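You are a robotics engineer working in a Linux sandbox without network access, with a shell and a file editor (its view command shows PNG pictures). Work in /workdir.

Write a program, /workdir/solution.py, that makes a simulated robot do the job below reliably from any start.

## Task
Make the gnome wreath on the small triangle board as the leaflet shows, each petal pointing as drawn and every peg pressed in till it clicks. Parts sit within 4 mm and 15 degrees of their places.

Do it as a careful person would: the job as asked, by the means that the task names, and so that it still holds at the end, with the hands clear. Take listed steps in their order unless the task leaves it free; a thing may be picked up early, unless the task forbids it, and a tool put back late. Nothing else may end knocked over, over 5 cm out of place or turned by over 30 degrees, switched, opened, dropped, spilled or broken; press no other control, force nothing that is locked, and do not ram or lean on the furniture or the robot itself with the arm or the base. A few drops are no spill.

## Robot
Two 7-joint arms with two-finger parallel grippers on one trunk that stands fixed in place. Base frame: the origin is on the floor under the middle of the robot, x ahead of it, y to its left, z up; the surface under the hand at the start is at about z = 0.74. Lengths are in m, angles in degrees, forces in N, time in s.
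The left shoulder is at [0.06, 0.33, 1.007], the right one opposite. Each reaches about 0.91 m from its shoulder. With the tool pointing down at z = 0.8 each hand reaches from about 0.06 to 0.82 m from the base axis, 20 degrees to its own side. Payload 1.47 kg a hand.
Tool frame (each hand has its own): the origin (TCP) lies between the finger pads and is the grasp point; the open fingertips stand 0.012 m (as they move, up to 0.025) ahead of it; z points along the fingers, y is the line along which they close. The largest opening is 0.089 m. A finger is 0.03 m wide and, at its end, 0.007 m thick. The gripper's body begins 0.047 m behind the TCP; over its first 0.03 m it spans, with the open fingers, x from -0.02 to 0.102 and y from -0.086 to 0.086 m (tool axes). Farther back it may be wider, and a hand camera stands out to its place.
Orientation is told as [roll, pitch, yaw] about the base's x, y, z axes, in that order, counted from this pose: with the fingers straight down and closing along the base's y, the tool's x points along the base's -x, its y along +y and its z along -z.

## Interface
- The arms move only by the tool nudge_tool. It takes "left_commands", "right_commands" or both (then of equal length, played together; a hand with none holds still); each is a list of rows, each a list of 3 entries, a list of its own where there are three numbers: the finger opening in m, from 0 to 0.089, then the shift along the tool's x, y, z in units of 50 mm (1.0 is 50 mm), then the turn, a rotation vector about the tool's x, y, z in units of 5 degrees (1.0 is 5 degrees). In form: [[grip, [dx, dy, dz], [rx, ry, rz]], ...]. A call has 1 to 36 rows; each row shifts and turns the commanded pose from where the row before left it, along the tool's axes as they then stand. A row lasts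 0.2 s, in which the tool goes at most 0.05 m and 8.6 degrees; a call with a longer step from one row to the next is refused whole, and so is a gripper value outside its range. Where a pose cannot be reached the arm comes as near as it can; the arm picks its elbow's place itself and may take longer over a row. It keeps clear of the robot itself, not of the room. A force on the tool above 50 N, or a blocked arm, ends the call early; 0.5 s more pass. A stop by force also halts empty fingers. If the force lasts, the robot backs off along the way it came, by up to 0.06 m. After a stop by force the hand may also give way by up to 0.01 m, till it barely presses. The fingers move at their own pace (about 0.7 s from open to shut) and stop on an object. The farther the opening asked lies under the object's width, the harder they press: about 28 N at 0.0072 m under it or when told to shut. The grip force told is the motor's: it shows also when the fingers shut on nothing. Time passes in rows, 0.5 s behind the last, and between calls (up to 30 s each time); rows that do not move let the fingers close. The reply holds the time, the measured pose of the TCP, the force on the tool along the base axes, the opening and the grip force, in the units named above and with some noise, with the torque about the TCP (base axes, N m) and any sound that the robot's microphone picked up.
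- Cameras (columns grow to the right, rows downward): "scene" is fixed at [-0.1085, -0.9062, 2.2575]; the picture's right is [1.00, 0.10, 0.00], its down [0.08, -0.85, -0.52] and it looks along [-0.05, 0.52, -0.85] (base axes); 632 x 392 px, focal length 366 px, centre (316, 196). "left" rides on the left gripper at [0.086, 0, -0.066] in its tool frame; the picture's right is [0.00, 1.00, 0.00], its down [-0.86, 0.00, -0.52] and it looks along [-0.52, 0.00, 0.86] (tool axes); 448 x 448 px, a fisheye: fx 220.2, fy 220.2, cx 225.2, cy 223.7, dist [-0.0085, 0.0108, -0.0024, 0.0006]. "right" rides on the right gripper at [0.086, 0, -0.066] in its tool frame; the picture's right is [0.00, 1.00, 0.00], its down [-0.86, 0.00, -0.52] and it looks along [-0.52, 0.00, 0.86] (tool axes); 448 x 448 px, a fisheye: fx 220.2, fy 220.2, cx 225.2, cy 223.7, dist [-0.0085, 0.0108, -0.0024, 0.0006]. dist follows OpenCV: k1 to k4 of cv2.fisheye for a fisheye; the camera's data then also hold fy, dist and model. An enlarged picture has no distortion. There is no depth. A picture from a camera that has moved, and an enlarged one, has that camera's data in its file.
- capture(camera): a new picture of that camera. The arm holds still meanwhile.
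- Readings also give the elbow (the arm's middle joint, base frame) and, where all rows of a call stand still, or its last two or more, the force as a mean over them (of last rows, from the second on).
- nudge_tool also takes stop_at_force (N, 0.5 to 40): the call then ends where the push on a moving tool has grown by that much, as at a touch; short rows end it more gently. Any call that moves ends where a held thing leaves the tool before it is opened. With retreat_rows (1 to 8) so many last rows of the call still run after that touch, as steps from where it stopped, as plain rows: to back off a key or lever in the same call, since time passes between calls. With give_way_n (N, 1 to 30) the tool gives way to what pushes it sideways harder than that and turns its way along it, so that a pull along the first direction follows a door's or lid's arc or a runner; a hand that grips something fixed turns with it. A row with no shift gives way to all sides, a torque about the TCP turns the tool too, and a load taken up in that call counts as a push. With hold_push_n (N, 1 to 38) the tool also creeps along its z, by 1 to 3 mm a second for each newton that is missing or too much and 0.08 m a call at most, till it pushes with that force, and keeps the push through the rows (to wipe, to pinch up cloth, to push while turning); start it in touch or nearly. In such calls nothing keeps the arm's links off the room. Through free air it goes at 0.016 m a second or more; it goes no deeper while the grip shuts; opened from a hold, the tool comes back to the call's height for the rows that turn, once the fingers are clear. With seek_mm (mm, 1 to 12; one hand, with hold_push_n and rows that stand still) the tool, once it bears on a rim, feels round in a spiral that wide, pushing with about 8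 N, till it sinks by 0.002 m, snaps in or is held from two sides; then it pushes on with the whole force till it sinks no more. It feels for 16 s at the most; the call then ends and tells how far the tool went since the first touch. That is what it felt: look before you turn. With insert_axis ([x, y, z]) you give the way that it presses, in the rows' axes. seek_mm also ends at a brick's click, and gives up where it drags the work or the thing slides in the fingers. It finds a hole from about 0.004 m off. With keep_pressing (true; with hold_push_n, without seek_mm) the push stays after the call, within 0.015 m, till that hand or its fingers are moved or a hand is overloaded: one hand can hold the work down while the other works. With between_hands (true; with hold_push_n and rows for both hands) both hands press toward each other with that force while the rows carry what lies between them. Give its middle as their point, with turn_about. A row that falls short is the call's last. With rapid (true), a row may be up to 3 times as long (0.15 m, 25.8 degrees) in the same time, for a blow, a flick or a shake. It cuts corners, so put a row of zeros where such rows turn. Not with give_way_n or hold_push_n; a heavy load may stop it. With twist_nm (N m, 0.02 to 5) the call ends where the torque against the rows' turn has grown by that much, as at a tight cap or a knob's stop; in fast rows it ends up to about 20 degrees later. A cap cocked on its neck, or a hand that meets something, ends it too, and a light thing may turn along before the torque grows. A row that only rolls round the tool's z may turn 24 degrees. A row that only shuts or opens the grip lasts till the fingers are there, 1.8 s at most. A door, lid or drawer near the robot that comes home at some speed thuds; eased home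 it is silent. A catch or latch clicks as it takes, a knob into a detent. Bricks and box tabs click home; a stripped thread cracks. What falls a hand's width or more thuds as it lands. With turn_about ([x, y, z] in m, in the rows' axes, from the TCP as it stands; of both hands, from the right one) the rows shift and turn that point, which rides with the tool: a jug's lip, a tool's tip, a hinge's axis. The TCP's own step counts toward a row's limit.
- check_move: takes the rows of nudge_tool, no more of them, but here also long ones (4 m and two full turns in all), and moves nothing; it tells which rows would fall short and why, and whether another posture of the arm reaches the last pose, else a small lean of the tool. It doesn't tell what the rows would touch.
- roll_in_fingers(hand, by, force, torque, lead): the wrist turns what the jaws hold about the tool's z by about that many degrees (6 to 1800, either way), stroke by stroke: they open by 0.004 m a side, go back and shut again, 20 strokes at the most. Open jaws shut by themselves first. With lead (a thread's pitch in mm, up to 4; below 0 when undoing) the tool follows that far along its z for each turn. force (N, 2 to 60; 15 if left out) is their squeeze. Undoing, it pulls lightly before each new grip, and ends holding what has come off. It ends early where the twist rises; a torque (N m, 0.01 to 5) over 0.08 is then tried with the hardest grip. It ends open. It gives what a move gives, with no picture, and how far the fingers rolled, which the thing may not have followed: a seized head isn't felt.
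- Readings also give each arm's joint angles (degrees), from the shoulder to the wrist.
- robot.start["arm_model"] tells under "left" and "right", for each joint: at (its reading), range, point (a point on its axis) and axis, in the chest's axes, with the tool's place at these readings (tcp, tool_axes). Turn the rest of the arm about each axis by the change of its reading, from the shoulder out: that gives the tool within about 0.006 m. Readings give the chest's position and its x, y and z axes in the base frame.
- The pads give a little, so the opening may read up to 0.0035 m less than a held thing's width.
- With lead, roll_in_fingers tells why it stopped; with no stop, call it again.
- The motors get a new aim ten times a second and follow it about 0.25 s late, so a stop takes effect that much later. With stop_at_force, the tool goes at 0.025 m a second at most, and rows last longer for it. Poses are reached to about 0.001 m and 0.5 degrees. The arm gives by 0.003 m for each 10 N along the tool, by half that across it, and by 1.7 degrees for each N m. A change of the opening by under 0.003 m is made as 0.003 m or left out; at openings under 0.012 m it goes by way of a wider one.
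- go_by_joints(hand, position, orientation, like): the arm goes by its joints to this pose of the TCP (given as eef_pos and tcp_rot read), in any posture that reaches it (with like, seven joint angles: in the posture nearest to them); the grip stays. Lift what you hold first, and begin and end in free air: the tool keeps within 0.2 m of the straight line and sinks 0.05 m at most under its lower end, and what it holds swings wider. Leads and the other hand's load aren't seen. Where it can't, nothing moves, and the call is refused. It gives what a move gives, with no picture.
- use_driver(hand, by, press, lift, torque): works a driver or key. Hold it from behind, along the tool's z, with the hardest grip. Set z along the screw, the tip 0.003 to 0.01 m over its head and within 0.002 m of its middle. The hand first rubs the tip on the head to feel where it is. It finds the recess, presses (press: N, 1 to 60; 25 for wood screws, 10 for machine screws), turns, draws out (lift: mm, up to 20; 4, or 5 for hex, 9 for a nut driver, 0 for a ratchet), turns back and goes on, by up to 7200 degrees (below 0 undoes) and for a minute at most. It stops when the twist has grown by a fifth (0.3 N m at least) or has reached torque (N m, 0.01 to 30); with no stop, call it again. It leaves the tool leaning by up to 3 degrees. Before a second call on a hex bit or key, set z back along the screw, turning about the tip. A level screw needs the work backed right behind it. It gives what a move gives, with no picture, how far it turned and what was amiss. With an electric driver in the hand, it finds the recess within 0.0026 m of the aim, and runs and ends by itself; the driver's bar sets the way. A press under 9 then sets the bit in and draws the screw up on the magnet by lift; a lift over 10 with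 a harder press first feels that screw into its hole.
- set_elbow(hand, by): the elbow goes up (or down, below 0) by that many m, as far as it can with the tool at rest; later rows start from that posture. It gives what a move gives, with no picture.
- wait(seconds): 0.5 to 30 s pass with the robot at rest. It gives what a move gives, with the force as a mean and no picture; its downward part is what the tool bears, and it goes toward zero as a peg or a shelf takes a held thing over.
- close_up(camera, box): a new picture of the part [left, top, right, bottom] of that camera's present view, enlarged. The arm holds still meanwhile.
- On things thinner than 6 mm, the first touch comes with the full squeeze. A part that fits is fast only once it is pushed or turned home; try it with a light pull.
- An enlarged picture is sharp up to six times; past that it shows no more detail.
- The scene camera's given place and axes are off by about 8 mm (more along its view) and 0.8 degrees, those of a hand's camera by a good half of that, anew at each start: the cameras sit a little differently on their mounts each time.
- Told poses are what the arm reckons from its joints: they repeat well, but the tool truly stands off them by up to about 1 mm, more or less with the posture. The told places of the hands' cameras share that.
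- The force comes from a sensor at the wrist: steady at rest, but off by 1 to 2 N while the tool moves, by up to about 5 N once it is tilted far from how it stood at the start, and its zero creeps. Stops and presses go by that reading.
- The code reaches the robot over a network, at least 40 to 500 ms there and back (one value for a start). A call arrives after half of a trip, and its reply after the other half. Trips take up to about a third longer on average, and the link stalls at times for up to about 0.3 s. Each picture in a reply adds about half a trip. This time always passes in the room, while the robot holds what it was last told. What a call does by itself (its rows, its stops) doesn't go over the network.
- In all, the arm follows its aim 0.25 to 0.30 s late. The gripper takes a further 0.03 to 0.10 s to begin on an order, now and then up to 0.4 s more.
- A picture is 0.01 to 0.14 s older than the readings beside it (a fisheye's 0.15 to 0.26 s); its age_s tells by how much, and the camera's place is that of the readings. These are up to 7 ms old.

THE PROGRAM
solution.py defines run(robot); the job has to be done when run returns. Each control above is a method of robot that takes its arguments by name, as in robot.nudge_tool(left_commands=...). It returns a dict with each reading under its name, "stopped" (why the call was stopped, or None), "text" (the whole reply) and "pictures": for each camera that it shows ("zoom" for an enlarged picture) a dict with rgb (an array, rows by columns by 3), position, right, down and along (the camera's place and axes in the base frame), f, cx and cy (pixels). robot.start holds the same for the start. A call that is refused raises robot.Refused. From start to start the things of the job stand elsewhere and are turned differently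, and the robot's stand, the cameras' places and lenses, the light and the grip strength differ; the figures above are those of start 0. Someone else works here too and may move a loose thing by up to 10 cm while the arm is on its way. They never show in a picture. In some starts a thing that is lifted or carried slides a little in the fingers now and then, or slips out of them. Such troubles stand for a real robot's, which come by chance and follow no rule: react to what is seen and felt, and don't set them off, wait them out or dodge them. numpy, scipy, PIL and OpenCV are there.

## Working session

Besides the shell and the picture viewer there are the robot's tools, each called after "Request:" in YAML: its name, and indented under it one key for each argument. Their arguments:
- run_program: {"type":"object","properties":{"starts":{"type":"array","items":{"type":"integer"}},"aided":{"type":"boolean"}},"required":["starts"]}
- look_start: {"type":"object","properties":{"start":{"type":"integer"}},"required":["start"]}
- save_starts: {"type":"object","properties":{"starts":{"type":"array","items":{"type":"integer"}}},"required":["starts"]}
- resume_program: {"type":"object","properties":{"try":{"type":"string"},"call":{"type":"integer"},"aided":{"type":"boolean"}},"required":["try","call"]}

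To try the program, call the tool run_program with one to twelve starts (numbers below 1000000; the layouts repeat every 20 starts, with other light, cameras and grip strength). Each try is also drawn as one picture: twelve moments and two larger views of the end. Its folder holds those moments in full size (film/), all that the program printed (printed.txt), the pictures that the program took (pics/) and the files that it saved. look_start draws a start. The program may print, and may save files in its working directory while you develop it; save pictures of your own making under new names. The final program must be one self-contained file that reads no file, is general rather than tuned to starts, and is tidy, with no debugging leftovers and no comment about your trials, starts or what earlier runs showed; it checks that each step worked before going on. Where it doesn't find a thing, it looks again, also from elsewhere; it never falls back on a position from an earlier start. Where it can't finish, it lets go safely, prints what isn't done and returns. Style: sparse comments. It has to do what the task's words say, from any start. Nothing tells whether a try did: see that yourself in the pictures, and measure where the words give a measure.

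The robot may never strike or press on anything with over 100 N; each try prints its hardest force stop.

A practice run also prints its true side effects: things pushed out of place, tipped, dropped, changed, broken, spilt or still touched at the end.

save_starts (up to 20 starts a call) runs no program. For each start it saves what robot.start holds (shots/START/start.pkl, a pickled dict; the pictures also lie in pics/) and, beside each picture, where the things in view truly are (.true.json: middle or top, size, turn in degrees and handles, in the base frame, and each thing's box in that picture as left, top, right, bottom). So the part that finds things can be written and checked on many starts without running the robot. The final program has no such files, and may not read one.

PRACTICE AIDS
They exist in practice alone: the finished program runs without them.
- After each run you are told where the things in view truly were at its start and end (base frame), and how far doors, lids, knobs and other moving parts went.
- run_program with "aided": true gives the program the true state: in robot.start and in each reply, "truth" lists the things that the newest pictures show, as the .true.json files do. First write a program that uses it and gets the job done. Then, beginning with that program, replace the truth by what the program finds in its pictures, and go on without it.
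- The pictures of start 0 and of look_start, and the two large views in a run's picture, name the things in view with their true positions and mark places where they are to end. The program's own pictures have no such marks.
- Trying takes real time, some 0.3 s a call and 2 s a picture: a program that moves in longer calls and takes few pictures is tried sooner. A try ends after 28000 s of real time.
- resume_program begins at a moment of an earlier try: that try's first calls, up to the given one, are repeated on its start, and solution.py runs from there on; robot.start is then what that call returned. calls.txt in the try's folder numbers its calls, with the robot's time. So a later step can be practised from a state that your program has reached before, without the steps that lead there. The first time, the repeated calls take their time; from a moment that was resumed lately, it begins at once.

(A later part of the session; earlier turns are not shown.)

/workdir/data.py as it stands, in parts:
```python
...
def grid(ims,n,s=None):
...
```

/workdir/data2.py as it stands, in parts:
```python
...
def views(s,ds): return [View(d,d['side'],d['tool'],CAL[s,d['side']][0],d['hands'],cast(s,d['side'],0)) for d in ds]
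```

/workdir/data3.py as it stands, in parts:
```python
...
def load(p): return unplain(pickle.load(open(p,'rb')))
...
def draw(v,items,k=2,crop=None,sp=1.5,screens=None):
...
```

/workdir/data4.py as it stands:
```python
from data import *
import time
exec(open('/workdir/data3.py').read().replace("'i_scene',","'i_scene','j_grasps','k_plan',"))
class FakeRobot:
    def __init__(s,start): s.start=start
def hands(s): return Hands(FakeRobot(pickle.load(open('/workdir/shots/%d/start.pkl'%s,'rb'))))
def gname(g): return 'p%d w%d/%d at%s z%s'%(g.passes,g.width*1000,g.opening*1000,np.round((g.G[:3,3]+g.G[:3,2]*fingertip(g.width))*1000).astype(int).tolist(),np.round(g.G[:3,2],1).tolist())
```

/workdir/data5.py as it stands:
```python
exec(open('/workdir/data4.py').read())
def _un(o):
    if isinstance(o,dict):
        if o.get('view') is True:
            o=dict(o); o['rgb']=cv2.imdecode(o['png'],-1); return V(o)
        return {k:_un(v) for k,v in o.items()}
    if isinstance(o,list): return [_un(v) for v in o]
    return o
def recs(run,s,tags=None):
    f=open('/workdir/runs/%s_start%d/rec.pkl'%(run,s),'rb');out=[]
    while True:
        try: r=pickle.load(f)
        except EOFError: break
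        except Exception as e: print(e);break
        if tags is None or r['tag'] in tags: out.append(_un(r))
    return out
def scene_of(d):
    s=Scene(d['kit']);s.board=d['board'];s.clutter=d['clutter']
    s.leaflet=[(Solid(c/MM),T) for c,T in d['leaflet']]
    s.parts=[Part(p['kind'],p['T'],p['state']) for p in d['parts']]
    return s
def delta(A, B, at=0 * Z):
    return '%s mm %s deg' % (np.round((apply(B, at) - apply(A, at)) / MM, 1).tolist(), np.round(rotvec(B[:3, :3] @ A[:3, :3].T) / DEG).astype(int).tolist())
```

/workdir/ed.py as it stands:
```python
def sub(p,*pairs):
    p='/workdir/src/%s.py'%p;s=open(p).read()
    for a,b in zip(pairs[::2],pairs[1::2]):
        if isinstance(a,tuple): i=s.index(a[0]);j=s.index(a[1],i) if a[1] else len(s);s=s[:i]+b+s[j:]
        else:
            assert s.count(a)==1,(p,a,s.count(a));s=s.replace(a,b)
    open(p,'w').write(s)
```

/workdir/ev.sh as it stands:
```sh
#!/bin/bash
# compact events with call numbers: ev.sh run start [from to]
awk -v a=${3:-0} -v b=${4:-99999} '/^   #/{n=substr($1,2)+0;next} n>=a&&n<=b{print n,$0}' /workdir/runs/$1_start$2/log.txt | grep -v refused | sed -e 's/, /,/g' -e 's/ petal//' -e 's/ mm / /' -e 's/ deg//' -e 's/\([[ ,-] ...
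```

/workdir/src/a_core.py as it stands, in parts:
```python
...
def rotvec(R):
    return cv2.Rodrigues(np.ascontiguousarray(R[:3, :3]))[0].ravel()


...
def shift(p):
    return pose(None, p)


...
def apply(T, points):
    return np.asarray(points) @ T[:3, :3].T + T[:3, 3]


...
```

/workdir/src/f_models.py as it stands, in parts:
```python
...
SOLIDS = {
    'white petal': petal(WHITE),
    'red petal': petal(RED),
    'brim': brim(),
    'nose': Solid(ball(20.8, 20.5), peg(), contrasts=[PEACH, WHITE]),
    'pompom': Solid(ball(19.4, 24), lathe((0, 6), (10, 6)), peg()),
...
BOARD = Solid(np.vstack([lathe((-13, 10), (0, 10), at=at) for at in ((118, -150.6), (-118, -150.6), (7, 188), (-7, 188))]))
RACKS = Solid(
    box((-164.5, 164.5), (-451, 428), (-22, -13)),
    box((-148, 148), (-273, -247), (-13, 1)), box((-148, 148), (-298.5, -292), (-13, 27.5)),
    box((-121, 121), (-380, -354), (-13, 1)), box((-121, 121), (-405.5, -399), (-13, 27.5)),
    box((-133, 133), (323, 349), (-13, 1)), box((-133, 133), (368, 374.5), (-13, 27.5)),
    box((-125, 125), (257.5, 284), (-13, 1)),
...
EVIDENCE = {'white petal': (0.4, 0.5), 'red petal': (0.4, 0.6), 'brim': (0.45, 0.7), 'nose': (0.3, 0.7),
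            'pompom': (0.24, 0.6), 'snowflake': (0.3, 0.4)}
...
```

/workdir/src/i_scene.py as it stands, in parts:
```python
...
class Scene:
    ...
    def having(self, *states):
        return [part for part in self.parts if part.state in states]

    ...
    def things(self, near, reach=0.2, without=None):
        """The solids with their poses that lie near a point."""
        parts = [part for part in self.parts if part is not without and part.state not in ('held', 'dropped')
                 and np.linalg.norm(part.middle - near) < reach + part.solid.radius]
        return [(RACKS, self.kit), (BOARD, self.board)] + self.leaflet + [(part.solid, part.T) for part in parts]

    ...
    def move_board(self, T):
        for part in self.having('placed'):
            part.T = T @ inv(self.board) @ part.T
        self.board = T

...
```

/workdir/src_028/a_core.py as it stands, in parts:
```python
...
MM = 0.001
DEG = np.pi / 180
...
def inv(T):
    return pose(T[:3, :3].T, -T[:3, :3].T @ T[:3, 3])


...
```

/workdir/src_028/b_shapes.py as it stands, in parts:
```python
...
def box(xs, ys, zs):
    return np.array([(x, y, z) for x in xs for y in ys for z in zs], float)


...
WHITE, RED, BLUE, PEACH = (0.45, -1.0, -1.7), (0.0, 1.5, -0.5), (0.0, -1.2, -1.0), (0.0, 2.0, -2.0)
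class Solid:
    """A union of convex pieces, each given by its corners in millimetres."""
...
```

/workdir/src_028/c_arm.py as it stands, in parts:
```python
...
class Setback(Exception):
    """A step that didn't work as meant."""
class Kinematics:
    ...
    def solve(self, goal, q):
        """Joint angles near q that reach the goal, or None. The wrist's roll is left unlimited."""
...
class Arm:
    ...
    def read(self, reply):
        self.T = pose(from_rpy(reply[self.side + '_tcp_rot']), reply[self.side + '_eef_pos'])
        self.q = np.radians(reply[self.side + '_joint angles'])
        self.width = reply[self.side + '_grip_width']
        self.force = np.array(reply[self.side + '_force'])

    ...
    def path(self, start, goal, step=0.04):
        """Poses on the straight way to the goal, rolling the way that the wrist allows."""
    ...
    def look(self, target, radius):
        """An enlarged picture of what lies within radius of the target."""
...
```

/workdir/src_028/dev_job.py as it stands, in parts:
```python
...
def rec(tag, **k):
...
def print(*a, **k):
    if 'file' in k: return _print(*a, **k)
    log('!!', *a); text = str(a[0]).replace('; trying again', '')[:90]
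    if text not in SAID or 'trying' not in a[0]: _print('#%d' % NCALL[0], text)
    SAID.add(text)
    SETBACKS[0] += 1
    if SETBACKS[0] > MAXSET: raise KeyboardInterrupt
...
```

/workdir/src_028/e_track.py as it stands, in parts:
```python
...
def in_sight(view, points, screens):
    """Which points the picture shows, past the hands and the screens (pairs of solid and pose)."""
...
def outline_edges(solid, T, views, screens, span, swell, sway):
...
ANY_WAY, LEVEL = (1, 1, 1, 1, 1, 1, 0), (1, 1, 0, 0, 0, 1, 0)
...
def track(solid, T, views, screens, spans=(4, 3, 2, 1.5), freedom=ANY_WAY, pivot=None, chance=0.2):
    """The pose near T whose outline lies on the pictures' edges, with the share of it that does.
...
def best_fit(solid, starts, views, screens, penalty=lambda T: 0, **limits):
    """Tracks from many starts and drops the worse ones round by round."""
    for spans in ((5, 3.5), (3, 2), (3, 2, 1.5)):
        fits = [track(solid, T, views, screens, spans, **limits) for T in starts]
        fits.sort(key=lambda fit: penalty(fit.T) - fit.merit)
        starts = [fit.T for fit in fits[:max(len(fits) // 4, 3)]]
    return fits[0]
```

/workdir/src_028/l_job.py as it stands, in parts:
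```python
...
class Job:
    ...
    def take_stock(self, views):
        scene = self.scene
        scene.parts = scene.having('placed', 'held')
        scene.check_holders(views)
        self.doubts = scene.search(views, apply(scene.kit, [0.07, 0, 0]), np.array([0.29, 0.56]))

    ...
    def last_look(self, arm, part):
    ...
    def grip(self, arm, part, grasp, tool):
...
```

```bash
cd /workdir && cat > /tmp/e4.py <<'EOF'
import sys; sys.path.insert(0,'/workdir')
from ed import sub
sub('e_track',"max(solid.radius / 25, 1.5 * MM)","np.clip(solid.radius / 25, 1.5 * MM, 7 * MM)")
EOF
python3 /tmp/e4.py; ./ev.sh 028 57 340 560 | head -50; cat > t46.py <<'EOF'
exec(open('data5.py').read())
import sys
def mk(c0,c1): return Solid(*[p/MM for p in RACKS.pieces],contrasts=[c0]+[c1]*9)
K={'white':RACKS,'zero':mk((0,0,0),(0,0,0)),'wood':mk((0,1,1.5),(-.5,1.5,0))}
f=open('runs/028_start57/rec.pkl','rb');ims=[]
while True:
    try: r=pickle.load(f)
    except Exception: break
    if r['tag'] in('examine','lookfor') and 250<r['call']<620:
        r=_un(r);sc=scene_of(r['scene']);vs=r['views'];c=r['spot'] if 'spot' in r else r['part']['T'][:3,3]
        scr=[(q.solid,q.T) for q in sc.parts if q.state not in('held','dropped')]+[(BOARD,sc.board)]+sc.leaflet
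        out=[]
        for n,S in K.items():
            a=track(S,sc.kit,vs,scr,(8,5,3,2),LEVEL);t=time.time()
            b=best_fit(S,[shift([x,y,0])@sc.kit for x in np.arange(-.024,.025,.008) for y in np.arange(-.024,.025,.008)],vs,scr,freedom=LEVEL)
            out.append('%s %.2f/%.0f %.2f/%.0f %s %.1f'%(n,a.score,a.merit,b.score,b.merit,((apply(b.T@inv(sc.kit),c)-c)[:2]/MM).round().astype(int).tolist(),rotvec(b.T@inv(sc.kit))[2]/DEG))
        print(r['call'],c[:2].round(2),' | '.join(out),'%.0fs'%(time.time()-t),flush=True)
EOF
export OMP_NUM_THREADS=1 OPENBLAS_NUM_THREADS=1; timeout 560 python3 t46.py
```

```text
340 INS .55 w12.7 [1.7,-.8,.5] [3,1,-2]
340 PRESS right t3 goal [ .4419 -.0937 .7923]
343 BOARD .66 [.5,-.1,-] [0,0,0]
349 === FILL white [44,-134,]
360 EXAMINE white [ .577 -.232 .772] True [.1,,-.4] [1,-2,0]
360 PICK white loose [ .577 -.232 .772] right p1 w11/27 at[58,-8,38] z[-.2,-1,-.1] t14
362 LAST .79 [.2,-.2,-] [0,0,0]
368 !! the white is caught on something
369 PICK white racked [ .441 -.359 .782] right p0 w17/33 at[-5,0,6] z[,,-1] t0
371 LAST .34 [2.2,-.8,-] [0,0,2]
385 INS .54 w18.1 [6.2,-.1,-1.3] [0,0,0]
385 PRESS right t0 goal [ .4859 -.0885 .7916]
387 BOARD .81 [2.8,5.4,-] [0,0,0]
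395 === FILL white [22,-94,]
395 PICK white racked [ .469 -.252 .782] right p0 w17/33 at[-5,0,6] z[,,-1] t0
397 LAST .53 [-.1,1.9,] [0,0,3]
411 INS .59 w16.4 [4.1,-.1,-1.5] [0,0,0]
411 PRESS right t0 goal [ .4671 -.0417 .7913]
413 BOARD .85 [-.3,-.2,-] [0,0,0]
419 === FILL white [-22,-94,]
430 EXAMINE white [ .581 -.228 .771] True [-.4,5,-.5] [-6,2,0]
430 PICK white racked [ .496 -.359 .782] right p0 w17/33 at[-5,0,6] z[,,-1] t0
432 LAST .51 [.1,1.8,-] [0,0,3]
446 INS .55 w16.4 [3.6,-.1,-1.9] [0,-1,0]
446 PRESS right t1 goal [ .4226 -.0421 .7914]
448 BOARD .85 [.1,.2,-] [0,0,0]
454 === FILL white [66,-81,]
454 PICK white racked [ .415 -.251 .782] right p0 w17/33 at[-5,0,6] z[,,-1] t0
456 LAST .66 [1.9,3.9,-] [0,0,-1]
470 INS .60 w14.0 [1.3,-.1,-1.9] [0,-1,0]
470 PRESS right t0 goal [ .5108 -.0256 .7909]
472 BOARD .85 [-.1,.2,-] [0,0,0]
479 === FILL white [-66,-81,]
479 PICK white racked [ .362 -.249 .782] right p0 w17/33 at[-5,0,6] z[,,-1] t0
481 LAST .66 [1,2,-] [0,0,0]
495 INS .58 w12.7 [1,-.1,-1.9] [0,1,0]
495 PRESS right t0 goal [ .3787 -.0255 .7902]
497 BOARD .88 [-,-.4,-] [0,0,0]
501 === FILL brim [,,]
501 PICK brim racked [.498 .322 .775] left p0 w31/47 at[0,0,11] z[,,-1] t0
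505 LAST .66 [-1,,-] [0,0,0]
519 INS .67 w18.8 [-1,-.1,-.2] [0,0,0]
519 PRESS left t0 goal [.4442 .0516 .7962]
521 BOARD .82 [-,-.6,-] [0,0,0]
528 === FILL nose [,-43,]
528 PICK nose racked [.337 .322 .778] left p0 w41/57 at[0,0,11] z[,,-1] t0
530 LAST .88 [-1.9,-.7,-] [0,0,0]
544 INS .85 w24.8 [-.7,-,-.8] [0,0,0]
544 PRESS left t0 goal [.444 .0075 .796 ]
546 BOARD .80 [-.1,-.3,-] [0,0,0]
288 [ 0.66 -0.33] white 0.50/5 0.52/6 [-2, -1] -0.1 | zero 0.25/1 0.42/4 [0, -1] -0.3 | wood 0.77/11 0.77/11 [1, -1] -0.0 4s
360 [ 0.54 -0.21] white 0.62/6 0.63/6 [-1, -24] -0.1 | zero 0.53/4 0.52/4 [0, -24] -0.1 | wood 0.81/8 0.82/9 [1, -24] -0.1 3s
430 [ 0.54 -0.21] white 0.68/6 0.70/7 [2, -8] 0.3 | zero 0.59/5 0.59/5 [2, -7] 0.3 | wood 0.78/8 0.81/8 [3, 5] 0.2 4s
574 [ 0.55 -0.21] white 0.59/5 0.64/6 [8, -23] 0.8 | zero 0.42/3 0.53/4 [8, 17] 0.7 | wood 0.06/-2 0.84/8 [9, 5] 0.8 4s
608 [ 0.39 -0.36] white 0.28/6 0.29/6 [11, 6] 1.0 | zero 0.25/4 0.26/4 [11, 5] 0.9 | wood 0.55/24 0.54/23 [11, 5] 0.9 4s
608 [ 0.39 -0.32] white 0.28/6 0.29/6 [10, 6] 1.0 | zero 0.25/4 0.26/4 [10, 5] 0.9 | wood 0.55/24 0.54/23 [10, 5] 0.9 4s
```

```bash
cd /workdir && ./ev.sh 028 57 547 2000 | grep -v -E "BOARD|INS " | head -70
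```

```text
552 === FILL white [54,-41,]
552 PICK white loose [ .581 -.228 .771] right p1 w11/27 at[58,-8,38] z[-.2,-1,-.1] t10
556 LAST .73 [-.5,-.1,-] [0,0,0]
562 !! the white is caught on something
574 EXAMINE white [ .586 -.224 .771] True [1.6,4.4,1.5] [1,0,2]
574 PICK white loose [ .586 -.224 .771] right p1 w11/27 at[56,-7,37] z[-.5,-.9,-.2] t30
576 LAST .76 [-1.1,.4,] [0,0,0]
582 !! the white is caught on something
583 PICK white racked [ .388 -.355 .782] right p0 w17/33 at[-5,0,6] z[,,-1] t0
585 LAST .17 [-2.7,.1,] [0,0,5]
585 !! the white isn't where it was
608 LOOKFOR [ .388 -.355 .782] 0 ['white']
608 EXAMINE white [ .388 -.355 .782] False [,,] [0,0,0]
622 LOOKFOR [.553 .513 .769] 0 ['white']
634 LOOKFOR [.47 .565 .759] 0 ['white']
646 LOOKFOR [.402 .572 .767] 0 ['white']
658 EXAMINE white [ .585 -.221 .771] True [2.2,4.2,.6] [0,0,2]
658 PICK white loose [ .585 -.221 .771] right p1 w11/27 at[58,-8,38] z[-.2,-1,-.1] t10
661 LAST .69 [-.2,-.1,-] [0,0,0]
667 !! the white is caught on something
679 EXAMINE white [ .583 -.218 .771] True [.8,3.8,.8] [1,0,2]
679 PICK white loose [ .583 -.218 .771] right p1 w11/20 at[58,-8,38] z[-.2,-1,-.1] t17 skew 16
681 LAST .75 [-.2,-.1,] [0,0,0]
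683 !! the right hand met something on its way in
695 EXAMINE white [ .583 -.218 .771] True [.1,.2,-.2] [0,0,1]
695 PICK white loose [ .583 -.218 .771] right p1 w11/20 at[56,-7,37] z[-.5,-.9,-.2] t30
697 LAST .66 [-.7,.3,] [0,0,0]
703 !! the white is caught on something
715 EXAMINE white [ .582 -.215 .771] True [1.9,4.1,1] [1,0,1]
715 DRAG white [ .582 -.215 .771]
731 EXAMINE white [ .582 -.215 .772] True [,-.1,.4] [1,0,0]
731 PICK white loose [ .582 -.215 .772] right p1 w11/27 at[58,-8,38] z[-.2,-1,-.1] t17 skew 16
733 LAST .72 [.5,.1,-] [0,0,-1]
739 !! the white is caught on something
762 LOOKFOR [ .579 -.217 .769] 0 ['white']
762 EXAMINE white [ .579 -.217 .769] False [,,] [0,0,0]
776 LOOKFOR [.403 .572 .766] 0 ['white']
788 LOOKFOR [.498 .534 .79 ] 0 ['white']
800 LOOKFOR [.551 .525 .757] 0 ['white']
812 LOOKFOR [ .398 -.349 .783] 1 ['white']
824 EXAMINE white [ .396 -.338 .782] True [-.1,-,-.2] [0,0,0]
824 PICK white loose [ .396 -.338 .782] right p0 w17/33 at[-5,0,6] z[,,-1] t0
826 LAST .71 [.1,.6,-] [0,0,0]
840 PRESS right t0 goal [.4977 .0153 .7915]
846 === FILL white [-54,-41,]
857 LOOKFOR [ .291 -.328 .764] 0 ['white']
871 LOOKFOR [.654 .048 .803] 0 ['white']
885 LOOKFOR [ .553 -.04 .804] 0 ['white']
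900 LOOKFOR [.262 .092 .761] 0 ['white']
911 LOOKFOR [.183 .05 .762] 0 ['white']
926 LOOKFOR [ .251 -.175 .754] 0 ['white']
942 LOOKFOR [ .183 -.22 .749] 0 ['white']
958 LOOKFOR [ .142 -.292 .757] 0 ['white']
973 LOOKFOR [.577 .569 .772] 0 ['white']
986 LOOKFOR [.256 .493 .755] 0 ['white']
1001 LOOKFOR [.166 .41 .78 ] 0 ['white']
1017 LOOKFOR [.262 .195 .76 ] 0 ['white']
1033 LOOKFOR [.19 .236 .76 ] 0 ['white']
1049 LOOKFOR [.151 .306 .76 ] 0 ['white']
1065 LOOKFOR [.248 .281 .752] 0 ['white']
1080 LOOKFOR [.455 .571 .756] 0 ['white']
1092 LOOKFOR [ .426 -.407 .752] 0 ['white']
1107 LOOKFOR [.638 .598 .768] 0 ['white']
1120 LOOKFOR [ .486 -.43 .747] 0 ['white']
1132 LOOKFOR [ .488 -.501 .756] 0 ['white']
1143 LOOKFOR [ .536 -.407 .76 ] 0 ['white']
1157 LOOKFOR [ .609 -.341 .762] 0 ['white']
1168 LOOKFOR [ .608 -.443 .774] 0 ['white']
1181 LOOKFOR [ .664 -.525 .756] 0 ['white']
1193 LOOKFOR [ .642 -.612 .753] 0 ['white']
```

```bash
cd /workdir && cat > /tmp/e5.py <<'EOF'
import sys; sys.path.insert(0,'/workdir')
from ed import sub
sub('f_models',"""RACKS = Solid(
    box((-164.5, 164.5), (-451, 428), (-22, -13)),
""","""TRAY = Solid(box((-164.5, 164.5), (-451, 428), (-22, -13)))

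RACKS = Solid(
""","box((97, 123), (180, 206), (-13, 1)))","box((97, 123), (180, 206), (-13, 1)), contrasts=[BROWN] * 9)")
sub('b_shapes',"WHITE, RED, BLUE, PEACH = (0.45, -1.0, -1.7), (0.0, 1.5, -0.5), (0.0, -1.2, -1.0), (0.0, 2.0, -2.0)",
"WHITE, RED, BLUE = (0.45, -1.0, -1.7), (0.0, 1.5, -0.5), (0.0, -1.2, -1.0)\nPEACH, BROWN = (0.0, 2.0, -2.0), (-0.3, 1.5, 0.0)")
sub('i_scene',"[(RACKS, self.kit), (BOARD, self.board)] + self.leaflet","[(TRAY, self.kit), (RACKS, self.kit), (BOARD, self.board)] + self.leaflet",
"solid in (RACKS, BOARD)","solid in (TRAY, RACKS, BOARD)")
EOF
python3 /tmp/e5.py; cat > t46.py <<'EOF'
exec(open('data5.py').read())
import sys
for d in sys.argv[1:]:
  f=open('runs/%s/rec.pkl'%d,'rb');k=0
  while True:
    try: r=pickle.load(f)
    except Exception: break
    if r['tag'] in('examine','lookfor','stock') and (r['call']<830):
        r=_un(r);sc=scene_of(r['scene']);vs=r['views'];c=r['spot'] if 'spot' in r else r['part']['T'][:3,3] if 'part' in r else sc.kit[:3,3]
        scr=[(q.solid,q.T) for q in sc.parts if q.state not in('held','dropped')]+[(BOARD,sc.board)]+sc.leaflet
        t=time.time();a=track(RACKS,sc.kit,vs,scr,(8,5,3,2),LEVEL);t1=time.time()-t
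        sh=lambda b:'%.2f/%.0f %s %.1f'%(b.score,max(b.merit,-99),((apply(b.T@inv(sc.kit),c)-c)[:2]/MM).round().astype(int).tolist(),rotvec(b.T@inv(sc.kit))[2]/DEG)
        out=sh(a)
        if a.score<.5 and a.merit>-99:
            b=best_fit(RACKS,[shift([x,y,0])@sc.kit for x in np.arange(-.027,.028,.009) for y in np.arange(-.027,.028,.009)],vs,scr,freedom=LEVEL);out+=' | '+sh(b)
        print(d[-2:],r['call'],c[:2].round(2),out,'%.1f %.0fs'%(t1,time.time()-t),flush=True)
EOF
export OMP_NUM_THREADS=1 OPENBLAS_NUM_THREADS=1; (timeout 560 python3 t46.py 028_start57 > tmp/o1 & timeout 560 python3 t46.py 028_start58 028_start49 > tmp/o2; wait; cat tmp/o1 tmp/o2)
```

```text
57 102 [0.44 0.05] 0.36/12 [0, 0] 0.0 | 0.37/12 [0, 0] 0.0 1.5 51s
57 113 [ 0.43 -0.18] 0.60/23 [0, 0] -0.1 0.2 0s
57 173 [ 0.32 -0.14] 0.54/16 [0, 0] -0.0 0.2 0s
57 229 [ 0.48 -0.16] 0.61/27 [1, 0] -0.1 0.2 0s
57 288 [ 0.66 -0.33] 0.43/11 [1, 0] 0.0 | 0.53/16 [1, -6] -0.1 0.2 5s
57 360 [ 0.54 -0.21] 0.53/26 [1, 0] -0.1 0.2 0s
57 430 [ 0.54 -0.21] 0.52/28 [3, 5] 0.4 0.2 0s
57 574 [ 0.55 -0.21] 0.46/22 [4, 5] 0.9 | 0.53/29 [9, 5] 0.8 0.2 6s
57 608 [ 0.39 -0.36] 0.39/43 [11, 0] 0.9 | 0.39/43 [11, 0] 0.9 0.2 6s
57 608 [ 0.39 -0.32] 0.39/43 [10, 0] 0.9 | 0.39/43 [10, 0] 0.9 0.2 5s
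57 622 [0.55 0.51] 0.16/-2 [0, 0] 0.1 | 0.44/11 [-4, 8] 0.8 0.1 4s
57 634 [0.47 0.57] 0.18/-0 [5, 0] -0.5 | 0.68/7 [-6, 12] 0.8 0.1 4s
57 646 [0.4  0.57] 0.23/0 [-9, -1] 1.0 | 0.71/9 [-5, 11] 0.9 0.1 4s
57 658 [ 0.55 -0.21] 0.42/19 [8, 2] 1.0 | 0.55/31 [8, 8] 0.9 0.2 6s
57 679 [ 0.54 -0.2 ] 0.41/19 [8, 5] 1.0 | 0.55/31 [8, 11] 0.9 0.2 6s
57 695 [ 0.54 -0.2 ] 0.40/17 [7, 6] 1.1 | 0.54/30 [8, 11] 0.9 0.2 6s
57 715 [ 0.54 -0.2 ] 0.18/-2 [2, 2] 0.7 | 0.54/30 [6, 15] 0.9 0.2 6s
57 731 [ 0.54 -0.2 ] 0.19/-1 [6, 2] 1.1 | 0.55/30 [7, 15] 1.0 0.2 6s
57 762 [ 0.58 -0.22] 0.12/-16 [6, 2] 0.8 | 0.40/40 [5, 20] 1.0 0.2 6s
57 762 [ 0.54 -0.21] 0.12/-16 [6, 2] 0.8 | 0.40/40 [5, 20] 1.0 0.2 6s
57 776 [0.4  0.57] 0.23/0 [2, 0] -0.2 | 0.61/9 [-10, 22] 1.0 0.1 4s
57 788 [0.5  0.53] 0.20/-0 [22, -4] -2.5 | 0.40/12 [-9, 19] 0.9 0.1 4s
57 800 [0.55 0.52] 0.36/4 [-2, -6] 0.1 | 0.48/13 [-10, 25] 1.1 0.1 4s
57 812 [ 0.4  -0.35] 0.22/4 [4, 3] 0.8 | 0.50/45 [8, 11] 1.0 0.2 5s
57 824 [ 0.4 -0.3] 0.19/-1 [2, 0] 0.5 | 0.51/35 [7, 11] 1.0 0.2 5s
58 102 [ 0.39 -0.1 ] 0.37/12 [0, 0] -0.0 | 0.37/12 [0, 0] -0.0 1.5 50s
58 116 [ 0.58 -0.47] 0.41/14 [0, -1] -0.2 | 0.50/19 [0, -7] -0.3 0.2 6s
58 130 [0.35 0.42] 0.61/6 [0, 5] -0.0 0.1 0s
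58 141 [0.5  0.36] 0.46/11 [-1, 5] 0.1 | 0.46/11 [-1, 5] 0.0 0.1 5s
58 156 [ 0.21 -0.12] 0.00/-99 [0, 0] 0.0 0.0 0s
58 167 [ 0.4  -0.31] 0.59/29 [-1, -1] -0.1 0.2 0s
58 204 [ 0.38 -0.33] 0.60/23 [0, -1] -0.1 0.2 0s
58 411 [ 0.46 -0.44] 0.48/34 [0, -1] -0.2 | 0.50/36 [0, -1] -0.2 0.2 6s
58 551 [ 0.17 -0.07] 0.00/-99 [0, 0] 0.0 0.0 0s
58 567 [0.41 0.42] 0.63/5 [-1, 5] 0.1 0.1 0s
58 579 [ 0.57 -0.1 ] 0.00/-99 [0, 0] 0.0 0.0 0s
58 590 [ 0.48 -0.16] 0.00/-99 [0, 0] 0.0 0.0 0s
58 601 [ 0.45 -0.25] 0.51/3 [0, 0] -0.3 0.2 0s
58 614 [ 0.45 -0.14] 0.50/2 [0, 0] -0.2 | 0.51/2 [1, 1] -0.3 0.2 6s
58 632 [ 0.48 -0.18] 0.41/6 [0, 0] -0.1 | 0.42/6 [0, 0] -0.2 0.2 5s
58 632 [ 0.44 -0.18] 0.41/6 [0, 0] -0.1 | 0.42/6 [0, 0] -0.2 0.2 6s
58 654 [ 0.46 -0.18] 0.46/21 [0, 0] -0.2 | 0.45/21 [0, 0] -0.2 0.2 6s
58 654 [ 0.46 -0.14] 0.46/21 [0, 0] -0.2 | 0.45/21 [0, 0] -0.2 0.2 5s
58 665 [ 0.37 -0.22] 0.43/8 [0, 0] -0.2 | 0.43/8 [1, 0] -0.2 0.2 6s
58 678 [ 0.58 -0.1 ] 0.00/-99 [0, 0] 0.0 0.0 0s
58 691 [0.48 0.37] 0.50/12 [-1, 6] 0.3 | 0.50/12 [-1, 6] 0.2 0.1 5s
58 707 [ 0.2  -0.15] 0.00/-99 [0, 0] 0.0 0.0 0s
58 724 [ 0.16 -0.06] 0.00/-99 [0, 0] 0.0 0.0 0s
58 739 [0.35 0.42] 0.60/6 [0, 5] -0.0 0.1 0s
58 751 [0.42 0.45] 0.62/4 [1, 4] -0.1 0.1 0s
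58 764 [ 0.58 -0.47] 0.39/13 [0, -1] -0.1 | 0.53/23 [0, -7] -0.3 0.2 6s
58 777 [0.51 0.42] 0.45/4 [-2, 5] 0.2 | 0.44/4 [15, 5] 0.1 0.1 4s
58 793 [0.19 0.4 ] 0.29/1 [-5, 3] 0.4 | 0.48/2 [-3, 5] 0.4 0.1 4s
58 810 [0.2  0.46] 0.00/-99 [0, 0] 0.0 0.0 0s
58 827 [0.14 0.37] 0.00/-99 [0, 0] 0.0 0.0 0s
49 101 [ 0.39 -0.05] 0.36/11 [0, 0] -0.0 | 0.36/11 [0, 0] -0.0 1.5 43s
49 113 [ 0.35 -0.27] 0.59/22 [0, 0] -0.1 0.2 0s
49 172 [ 0.57 -0.41] 0.40/6 [0, 0] 0.0 | 0.52/11 [0, -6] -0.2 0.1 5s
49 515 [0.48 0.34] 0.48/11 [1, 0] -0.1 | 0.49/11 [1, 0] -0.1 0.1 4s
49 606 [0.44 0.37] 0.54/37 [1, -1] -0.0 0.1 0s
49 682 [0.32 0.35] 0.16/-2 [-1, 2] -0.0 | 0.56/18 [0, 5] -0.1 0.1 4s
```

```bash
cd /workdir && cat > t47.py <<'EOF'
exec(open('data5.py').read())
import sys
ims=[]
for s,c in ((58,116),(58,141),(49,682)):
  f=open('runs/028_start%d/rec.pkl'%s,'rb')
  while True:
    r=pickle.load(f)
    if r['tag'] in('examine','lookfor') and r['call']==c: break
  r=_un(r);sc=scene_of(r['scene'])
  ims+=[draw(v,[(RACKS,sc.kit,(0,255,0))],2,sp=5) for v in r['views'][:4]]
cv2.imwrite('tmp/a.png',grid(ims,4,380)[...,::-1])
EOF
export OMP_NUM_THREADS=1 OPENBLAS_NUM_THREADS=1; timeout 560 python3 t47.py
```

```text
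(no output)
```

View /workdir/tmp/a.png

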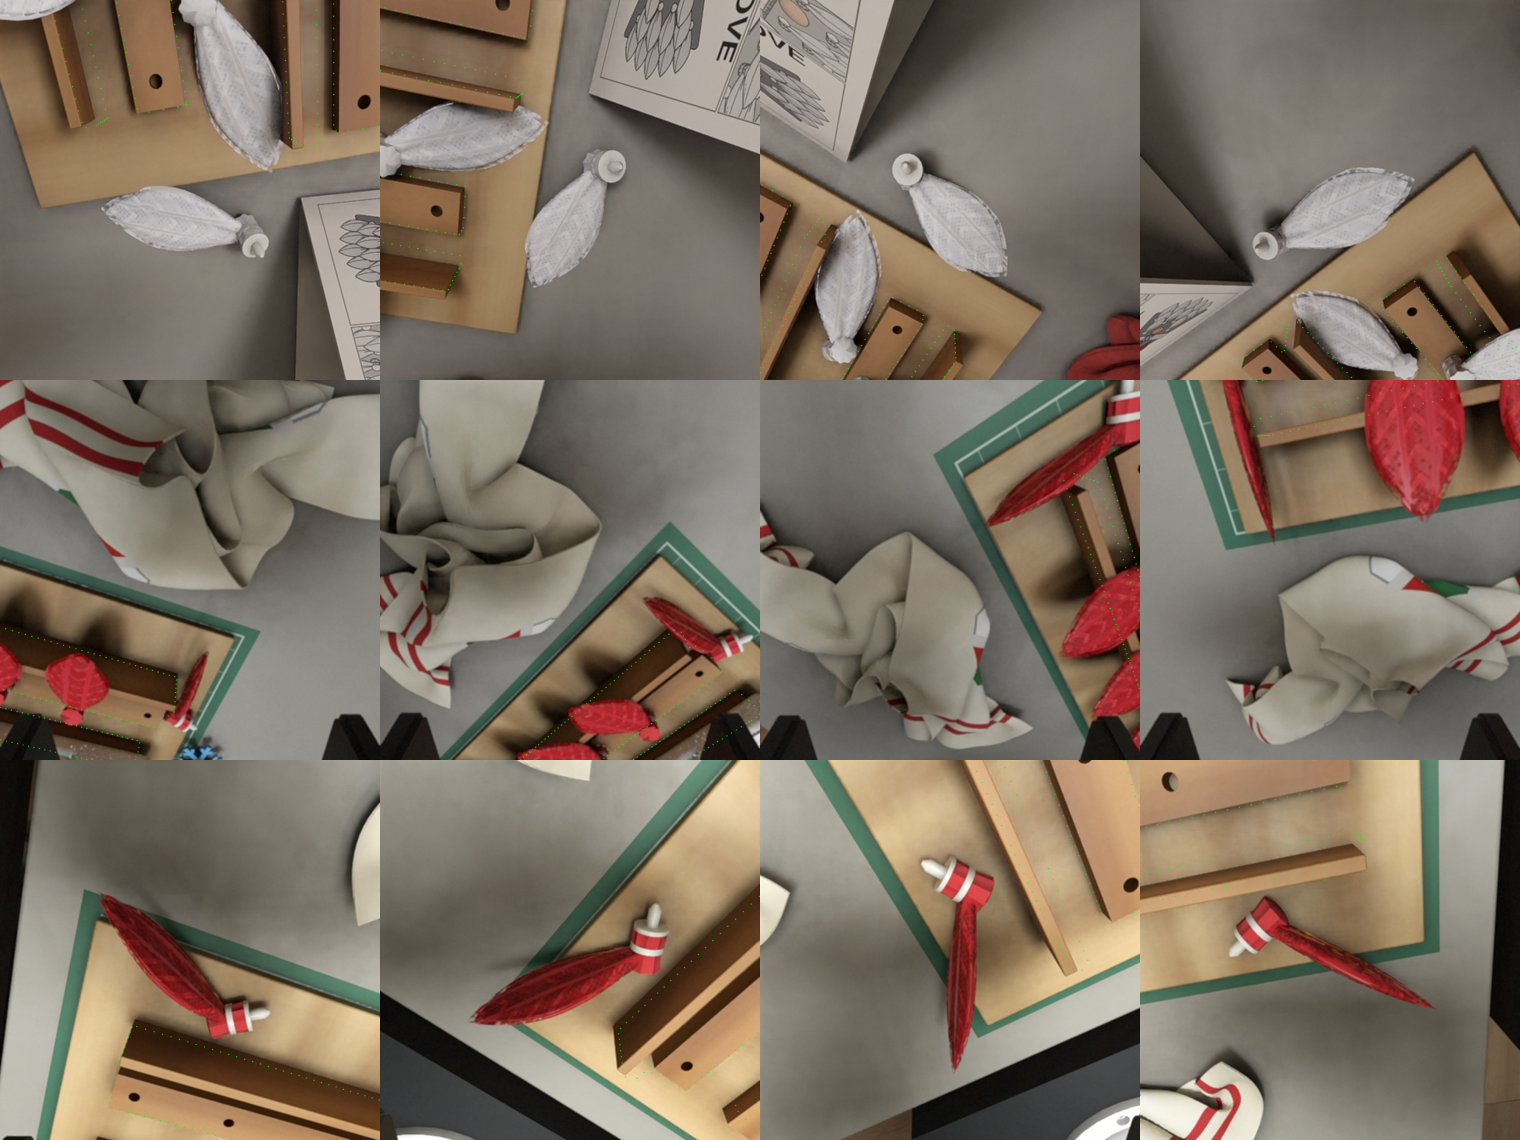

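```bash
cd /workdir && cat > t48.py <<'EOF'
exec(open('data5.py').read())
import sys
# fit each rack piece's box dims on recorded close views
data=[]
for d in ['028_start49','028_start58','028_start42','028_start27','028_start55','028_start53','024_start21','028_start41']:
  f=open('runs/%s/rec.pkl'%d,'rb');n=0;seen=[]
  while True:
    try: r=pickle.load(f)
    except Exception: break
    if r['tag'] in('examine','lookfor','final'):
        c=r['views'][0]['tool'][:2,3]
        if any(np.linalg.norm(c-o)<.06 for o in seen) or len(seen)>7: continue
        seen.append(c);r=_un(r);sc=scene_of(r['scene'])
        scr=[(q.solid,q.T) for q in sc.parts if q.state not in('held','dropped')]+[(BOARD,sc.board)]+sc.leaflet
        data.append((sc.kit,r['views'],scr))
print(len(data))
dims=[np.array([p[:,0].min(),p[:,0].max(),p[:,1].min(),p[:,1].max(),p[:,2].max()])/MM for p in RACKS.pieces]
def mk(v): return Solid(box(v[:2],v[2:4],(-13,v[4])),contrasts=[BROWN])
for k in map(int,sys.argv[1:]):
    v=dims[k].copy()
    if k in(1,3): v[2:4]-=6
    if k==5: v[2:4]+=6
    others=Solid(*[p/MM for j,p in enumerate(RACKS.pieces) if j!=k])
    for span in (5,4,3,2,2):
        S=mk(v);Js=[];o=[];w=[]
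        for kit,vs,scr in data:
            P,N,_,off,st=outline_edges(S,kit,vs,scr+[(others,kit)],span*MM,0,0)
            if not len(P): continue
            p=apply(inv(kit),P)/MM;n=N@kit[:3,:3]
            sx=(p[:,0]-v[0])/(v[1]-v[0]);sy=(p[:,1]-v[2])/(v[3]-v[2]);sz=(p[:,2]+13)/(v[4]+13)
            Js.append(np.c_[n[:,0]*(1-sx),n[:,0]*sx,n[:,1]*(1-sy),n[:,1]*sy,n[:,2]*sz]);o.append(off/MM);w.append(st/(st+.03))
        J=np.vstack(Js);o=np.concatenate(o);w=np.concatenate(w);step=np.zeros(5)
        for soft in (1,.5,.3,.3):
            W=w/(1+((o-J@step)/(soft*span))**2)**2;step=np.linalg.solve(J.T*W@J+.3*np.eye(5),J.T*W@o)
        v+=step
    print(k,dims[k].round(1),'->',v.round(1),len(o),'%.2f'%np.mean(w*np.exp(-(o-J@step)**2)),flush=True)
EOF
export OMP_NUM_THREADS=1 OPENBLAS_NUM_THREADS=1; (timeout 560 python3 t48.py 0 1 2 3 > tmp/o1 & timeout 560 python3 t48.py 4 5 6 7 8 > tmp/o2; wait; cat tmp/o1 tmp/o2)
```

```text
53
0 [-148.  148. -273. -247.    1.] -> [-147.9  148.3 -273.  -247.     1.1] 4099 0.59
1 [-148.   148.  -298.5 -292.    27.5] -> [-146.9  147.9 -303.6 -298.3   28. ] 3256 0.60
2 [-121.  121. -380. -354.    1.] -> [-120.3  121.  -379.7 -354.     1.5] 2564 0.58
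3 [-121.   121.  -405.5 -399.    27.5] -> [-119.9  120.5 -410.5 -404.9   27.7] 2351 0.60
53
4 [-133.  133.  323.  349.    1.] -> [-133.2  133.4  322.1  348.3    0.7] 1395 0.57
5 [-133.   133.   368.   374.5   27.5] -> [-132.8  133.   373.4  379.2   27.5] 1584 0.58
6 [-125.   125.   257.5  284.     1. ] -> [-127.9  125.3  257.   283.1    0.7] 1390 0.62
7 [-123.  -97.  180.  206.    1.] -> [-122.6  -96.8  179.2  205.3    0.9] 523 0.55
8 [ 97. 123. 180. 206.   1.] -> [ 97.6 123.3 179.7 205.1   0.9] 850 0.55
```

```bash
cd /workdir && cat > /tmp/e6.py <<'EOF'
import sys; sys.path.insert(0,'/workdir')
from ed import sub
sub('f_models',"(-298.5, -292), (-13, 27.5)","(-304, -298), (-13, 27.7)","(-405.5, -399), (-13, 27.5)","(-410.8, -404.8), (-13, 27.7)",
"(368, 374.5), (-13, 27.5)","(373.2, 379.2), (-13, 27.7)","(323, 349)","(322.3, 348.3)","(-125, 125), (257.5, 284)","(-127, 126), (257, 283)",
"box((-123, -97), (180, 206), (-13, 1)), box((97, 123), (180, 206)","box((-123, -97), (179.5, 205.5), (-13, 1)), box((97, 123), (179.5, 205.5)")
EOF
python3 /tmp/e6.py
sed -i "s/if a.score<.5 and a.merit>-99/if a.score<.5 and a.merit>-99 and len(vs)<10/" t46.py
export OMP_NUM_THREADS=1 OPENBLAS_NUM_THREADS=1; (timeout 560 python3 t46.py 028_start57 > tmp/o1 & timeout 560 python3 t46.py 028_start58 028_start49 028_start42 > tmp/o2; wait; cat tmp/o1 tmp/o2 | grep -v -- "-99" | sed 's/ [0-9.]* [0-9]*s$//' | paste - - | cut -c1-200); timeout 200 python3 t42.py
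```

```text
57 102 [0.44 0.05] 0.42/17 [0, 0] 0.1	57 113 [ 0.43 -0.18] 0.69/27 [0, 0] -0.1
57 173 [ 0.32 -0.14] 0.71/24 [0, 0] 0.1	57 229 [ 0.48 -0.16] 0.72/32 [1, 0] -0.1
57 288 [ 0.66 -0.33] 0.70/24 [0, 0] -0.0	57 360 [ 0.54 -0.21] 0.70/39 [1, 0] -0.1
57 430 [ 0.54 -0.21] 0.69/42 [3, 5] 0.4	57 574 [ 0.55 -0.21] 0.70/43 [9, 5] 0.9
57 608 [ 0.39 -0.36] 0.22/6 [4, 0] 0.8 | 0.56/87 [11, 5] 0.9	57 608 [ 0.39 -0.32] 0.22/6 [3, 0] 0.8 | 0.56/87 [10, 5] 0.9
57 622 [0.55 0.51] 0.70/24 [-5, 9] 0.8	57 634 [0.47 0.57] 0.64/7 [-6, 7] 0.8
57 646 [0.4  0.57] 0.69/8 [-5, 6] 0.7	57 658 [ 0.55 -0.21] 0.55/30 [5, 8] 1.0
57 679 [ 0.54 -0.2 ] 0.18/-1 [3, 0] 0.5 | 0.70/44 [7, 11] 0.9	57 695 [ 0.54 -0.2 ] 0.16/-3 [3, 1] 0.5 | 0.70/43 [8, 11] 0.9
57 715 [ 0.54 -0.2 ] 0.16/-3 [2, 2] 0.3 | 0.71/45 [6, 15] 0.9	57 731 [ 0.54 -0.2 ] 0.14/-5 [2, 1] 0.2 | 0.70/44 [6, 15] 1.0
57 762 [ 0.58 -0.22] 0.09/-20 [5, 2] 0.8 | 0.53/64 [5, 20] 1.0	57 762 [ 0.54 -0.21] 0.09/-20 [5, 2] 0.8 | 0.53/64 [5, 19] 1.0
57 776 [0.4  0.57] 0.19/-0 [3, -1] -0.4 | 0.62/10 [-10, 18] 1.0	57 788 [0.5  0.53] 0.18/-1 [-5, 3] 0.6 | 0.61/26 [-9, 19] 0.9
57 800 [0.55 0.52] 0.14/-2 [-1, -2] 0.0 | 0.71/22 [-9, 21] 1.0	57 812 [ 0.4  -0.35] 0.13/-13 [-2, 1] -0.4 | 0.66/76 [8, 17] 1.0
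57 824 [ 0.4 -0.3] 0.15/-6 [2, 0] 0.2 | 0.74/62 [7, 17] 1.0	58 102 [ 0.39 -0.1 ] 0.41/16 [0, 0] -0.1
58 116 [ 0.58 -0.47] 0.67/32 [-1, -1] -0.2	58 130 [0.35 0.42] 0.64/6 [0, 1] -0.0
58 141 [0.5  0.36] 0.66/20 [-1, 1] 0.1	58 167 [ 0.4  -0.31] 0.77/41 [-1, -1] -0.1
58 204 [ 0.38 -0.33] 0.74/30 [0, -1] -0.1	58 411 [ 0.46 -0.44] 0.74/65 [0, -1] -0.2
58 567 [0.41 0.42] 0.66/5 [-1, 1] 0.1	58 601 [ 0.45 -0.25] 0.70/4 [0, 0] -0.2
58 614 [ 0.45 -0.14] 0.68/3 [0, 0] -0.2	58 632 [ 0.48 -0.18] 0.61/11 [0, 0] -0.2
58 632 [ 0.44 -0.18] 0.61/11 [0, 1] -0.2	58 654 [ 0.46 -0.18] 0.58/32 [0, 0] -0.2
58 654 [ 0.46 -0.14] 0.58/32 [0, 0] -0.2	58 665 [ 0.37 -0.22] 0.66/16 [0, 0] -0.2
58 691 [0.48 0.37] 0.69/20 [-1, 1] 0.2	58 739 [0.35 0.42] 0.65/6 [0, 1] -0.0
58 751 [0.42 0.45] 0.65/4 [1, 0] -0.1	58 764 [ 0.58 -0.47] 0.66/34 [0, -1] -0.2
58 777 [0.51 0.42] 0.63/7 [-1, 1] 0.1	58 793 [0.19 0.4 ] 0.51/2 [-1, 1] 0.1
58 810 [0.2  0.46] 0.52/1 [-6, -1] 0.6	49 101 [ 0.39 -0.05] 0.47/18 [0, 1] -0.0
49 113 [ 0.35 -0.27] 0.74/30 [0, 0] -0.1	49 172 [ 0.57 -0.41] 0.70/16 [0, 0] -0.1
49 515 [0.48 0.34] 0.72/23 [0, 1] -0.0	49 606 [0.44 0.37] 0.72/59 [0, 0] -0.0
49 682 [0.32 0.35] 0.78/27 [0, 0] -0.1	42 101 [ 0.44 -0.05] 0.45/18 [0, 0] 0.0
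42 112 [ 0.5  -0.29] 0.72/43 [0, 0] 0.0	42 168 [ 0.51 -0.24] 0.77/31 [0, 0] 0.0
42 227 [ 0.67 -0.35] 0.70/25 [0, 0] 0.1	42 544 [0.58 0.3 ] 0.74/25 [0, 0] -0.1
42 649 [0.34 0.36] 0.82/23 [0, -1] -0.0	42 728 [0.6  0.34] 0.63/56 [0, -1] 0.0
42 728 [0.58 0.3 ] 0.63/56 [0, -1] 0.0	42 742 [ 0.63 -0.6 ] 0.78/3 [0, -2] -0.1
42 754 [ 0.55 -0.63] 0.66/12 [0, -2] -0.0	42 767 [0.45 0.49] 0.85/10 [0, -1] -0.1
27 examine 444 [ 0.548 -0.365  0.762] stem [ 0.17 -0.16 -0.97] 2.7s
  27.0 right p1 w8/25 at[0, 0, -2] z[0.0, 0.0, 1.0] [9.0, -0.0, -0.0] mm [0, 0, 0] deg tilt 13 gap 3.4
42 examine 544 [0.601 0.336 0.762] stem [-0.02  0.28 -0.96] 0.8s
  11.7 left p1 w8/25 at[0, 0, -2] z[0.0, 0.0, 1.0] [0.0, -0.0, 0.0] mm [0, 0, 0] deg tilt 16 gap 3.2
57 examine 360 [ 0.577 -0.232  0.772] stem [ 0.02 -0.99 -0.16] 1.8s
  13.3 right p1 w8/25 at[58, -8, 38] z[-0.2, -1.0, -0.1] [9.0, 0.0, 0.0] mm [0, 0, 0] deg tilt 14 gap 0.4
```

```bash
cd /workdir && cat > /tmp/e7.py <<'EOF'
import sys; sys.path.insert(0,'/workdir')
from ed import sub
sub('i_scene',("    def follow_board(","    def sight_holes"),
'''    @property
    def screens(self):
        return [(BOARD, self.board)] + self.leaflet + [(part.solid, part.T) for part in self.parts if part.state != 'dropped']

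    def follow(self, solid, T, views, least, reach):
        """Fits a thing at its last pose or, failing that, within reach of the board's."""
        fit = track(solid, T, views, self.screens, (8, 5, 3, 2), LEVEL)
        if fit.score < least and reach:
            offsets = np.arange(-reach, reach + MM, 0.01)
            starts = [shift([x, y, 0]) @ self.board for x, y in product(offsets, offsets)]
            fit = best_fit(solid, starts, views, self.screens, freedom=LEVEL)
        return fit

    def follow_board(self, views, reach=0.0):
        """Finds the board anew, since it lies loose on the tray; tells whether it was made out."""
        fit = self.follow(BOARD, self.board, views, 0.5, reach)
        if fit.score > 0.5:
            self.move_board(fit.T)
        return fit.score > 0.5

    def follow_tray(self, views, near):
        """Moves the tray and what is racked on it if the pictures show that it has slid."""
        fit = self.follow(RACKS, self.kit, views, 0.35, 0.03)
        slide = fit.T @ inv(self.kit)
        if fit.score > 0.38 and fit.merit > 14 and np.linalg.norm(apply(slide, near) - near) > 2.5 * MM:
            self.kit = fit.T
            for part in self.having('racked'):
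                part.T = slide @ part.T

''',
"""        screens = [(part.solid, part.T) for part in self.parts if part.state != 'dropped']
        holes = holes[in_sight(view, holes + 2 * MM * Z, screens)]""","""        holes = holes[in_sight(view, holes + 2 * MM * Z, self.screens)]""",
("    def move_kit","    def wreath"),"")
sub('l_job',"""        self.scene.follow_board(views)
""","""        self.scene.follow_board(views)
        self.scene.follow_tray(views, spot)
""",
"""0.11)
        self.take_stock(views)""","""0.11)
        self.scene.follow_tray(views[::2], apply(self.scene.kit, -0.3 * Y))
        self.take_stock(views)""",
("    def last_look","    def grip("),
'''    def last_look(self, arm, part):
        view = arm.look(part.middle, part.solid.radius + 0.02)
        self.scene.follow_tray([view], part.middle)
        fit = track(part.solid, part.T, [view], self.scene.things(part.middle, 0.1, part), freedom=LEVEL)
        if fit.score < EVIDENCE[part.kind][0] / max(len(part.misses), 1.4) ** 0.5:
            raise Setback(f"the {part.kind} isn't where it was")
        part.T = fit.T

''')
EOF
python3 /tmp/e7.py; cat > t46.py <<'EOF'
exec(open('data5.py').read())
import sys
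for d in sys.argv[1:]:
  f=open('runs/%s/rec.pkl'%d,'rb');out=[];tt=0
  while True:
    try: r=pickle.load(f)
    except Exception: break
    if r['tag']=='last':
        r=_un(r);sc=scene_of(r['scene']);vs=r['views'];c=apply(r['part']['T'],SOLIDS[r['part']['kind']].middle)
        t=time.time();fit=sc.follow(RACKS,sc.kit,vs,.35,.03);tt=max(tt,time.time()-t)
        m=((apply(fit.T@inv(sc.kit),c)-c)[:2]/MM)
        out.append('%.2f/%.0f'%(fit.score,max(fit.merit,-99))+(str(m.round().astype(int).tolist()) if np.linalg.norm(m)>2 else ''))
  print(d,' '.join(out).replace('0.','.'),'%.1fs'%tt,flush=True)
EOF
export OMP_NUM_THREADS=1 OPENBLAS_NUM_THREADS=1; (timeout 560 python3 t46.py 028_start57 028_start38 028_start41 028_start44 > tmp/o1 & timeout 560 python3 t46.py 028_start58 028_start49 028_start42 028_start55 > tmp/o2; wait; cat tmp/o1 tmp/o2)
```

```text
028_start57 .88/24 .73/15 .64/14 .66/12 .61/14 .56/9[3, 5] .79/21[2, 4] .87/15[4, 30] .79/23 .81/27 .71/32[-2, 2] .63/9[6, 1] .78/33[2, 1] .62/30[3, 5] .82/14[8, 32] .79/39[8, 9] .60/34[8, 12] .41/15[7, 5] .65/42[7, 16] .79/12[-12, 16] .66/41[-10, 19] .78/31[-10, 19] .77/18[-12, 19] .66/8[-16, 16] .70/29[-11, 19] .29/1[-15, 27] .75/20[-8, 19] .78/14[-14, 19] .49/6[-33, 19] 1.0s
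028_start38 .68/27 .79/24 .84/27 .85/16[-18, 26] .83/11[1, 26] .83/24 .60/6[21, 0] .79/14[1, 26] .71/53 .64/22 .71/36 .66/18[-8, 0] .85/29 .75/23 .79/10 .84/15[30, -26] .68/25 .85/26 .33/2[-21, -12] .90/16[0, -26] .13/-1[-17, -25] .87/18 .39/2[-1, -12] .79/11 .20/-0[32, -23] .00/-99[-29, -32] 0.7s
028_start41 .37/4[19, 0] .84/26 .81/21 .82/24 .80/27 .86/15[1, 26] .80/14[-29, 26] .69/9[10, 26] .57/7 .77/16 .77/15[30, -1] .00/-99[-29, -31] .76/15 .72/10[20, -1] .81/9 .81/15[-32, -26] .91/16[19, -27] .78/13[-21, -1] .31/1[29, 5] .75/13[28, 0] .38/2[-1, -12] .70/9 .80/10 0.7s
028_start44 .19/-0[-2, -31] .69/10 .81/24 .83/25 .69/9[-23, 0] .75/14[8, 27] .72/22[-2, 1] .82/23 .76/14[-24, 27] .68/39 .00/-99[28, -18] .74/24 .69/10[16, 1] .86/9 .81/14[-3, -32] .89/27 .84/10 .92/17[-32, -25] .29/1[29, 9] .83/15[8, 1] .88/10 .00/-99[-28, -34] .00/-99[-26, -32] .00/-99[-24, -33] 0.9s
028_start58 .75/31 .83/25 .86/27 .75/21 .80/11[-21, 26] .86/25 .66/13[-4, 0] .80/15[-1, 25] .83/57 .70/35 .80/26 .76/38 .00/-99[-31, -32] .00/-99[-31, -32] .62/11[-10, 10] 0.7s
028_start49 .82/22 .71/24 .81/23 .80/25 .77/15[10, 26] .86/20 .83/25 .54/6 .82/15[-30, 26] .68/33 .69/10 .79/17 .72/10[20, 0] .75/25 .89/16[22, -26] .80/40 .39/2[0, -11] .89/15[-18, -26] .25/1[31, 7] .83/22 .36/2[1, -10] .80/12 .77/10 0.7s
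028_start42 .76/32 .69/15 .63/26 .80/14[21, 26] .78/22 .50/5 .60/9[-27, 0] .74/11[-29, 25] .83/24 .68/30 .69/9[4, 1] .73/14 .61/9[28, 0] .77/42 .90/15[20, -26] .90/16[30, -26] .90/15[-20, -27] .45/3[-1, -10] .90/21 .26/1[29, 10] .72/7[-3, 1] 0.7s
028_start55 .80/29 .78/21 .82/22 .00/-99[-30, -30] .72/11[-19, 0] .69/18 .88/16[10, 26] .68/62 .83/24 .75/21 .75/11 .69/32 .78/10 .00/-99[-30, -33] .75/9 .83/9[-10, 26] .70/46 .88/27 .89/15[19, -26] .77/41 .88/8 .86/15[1, -26] .24/0[30, 8] .87/19 .28/1[-29, -11] .51/5[-24, 15] .71/9 0.7s
```

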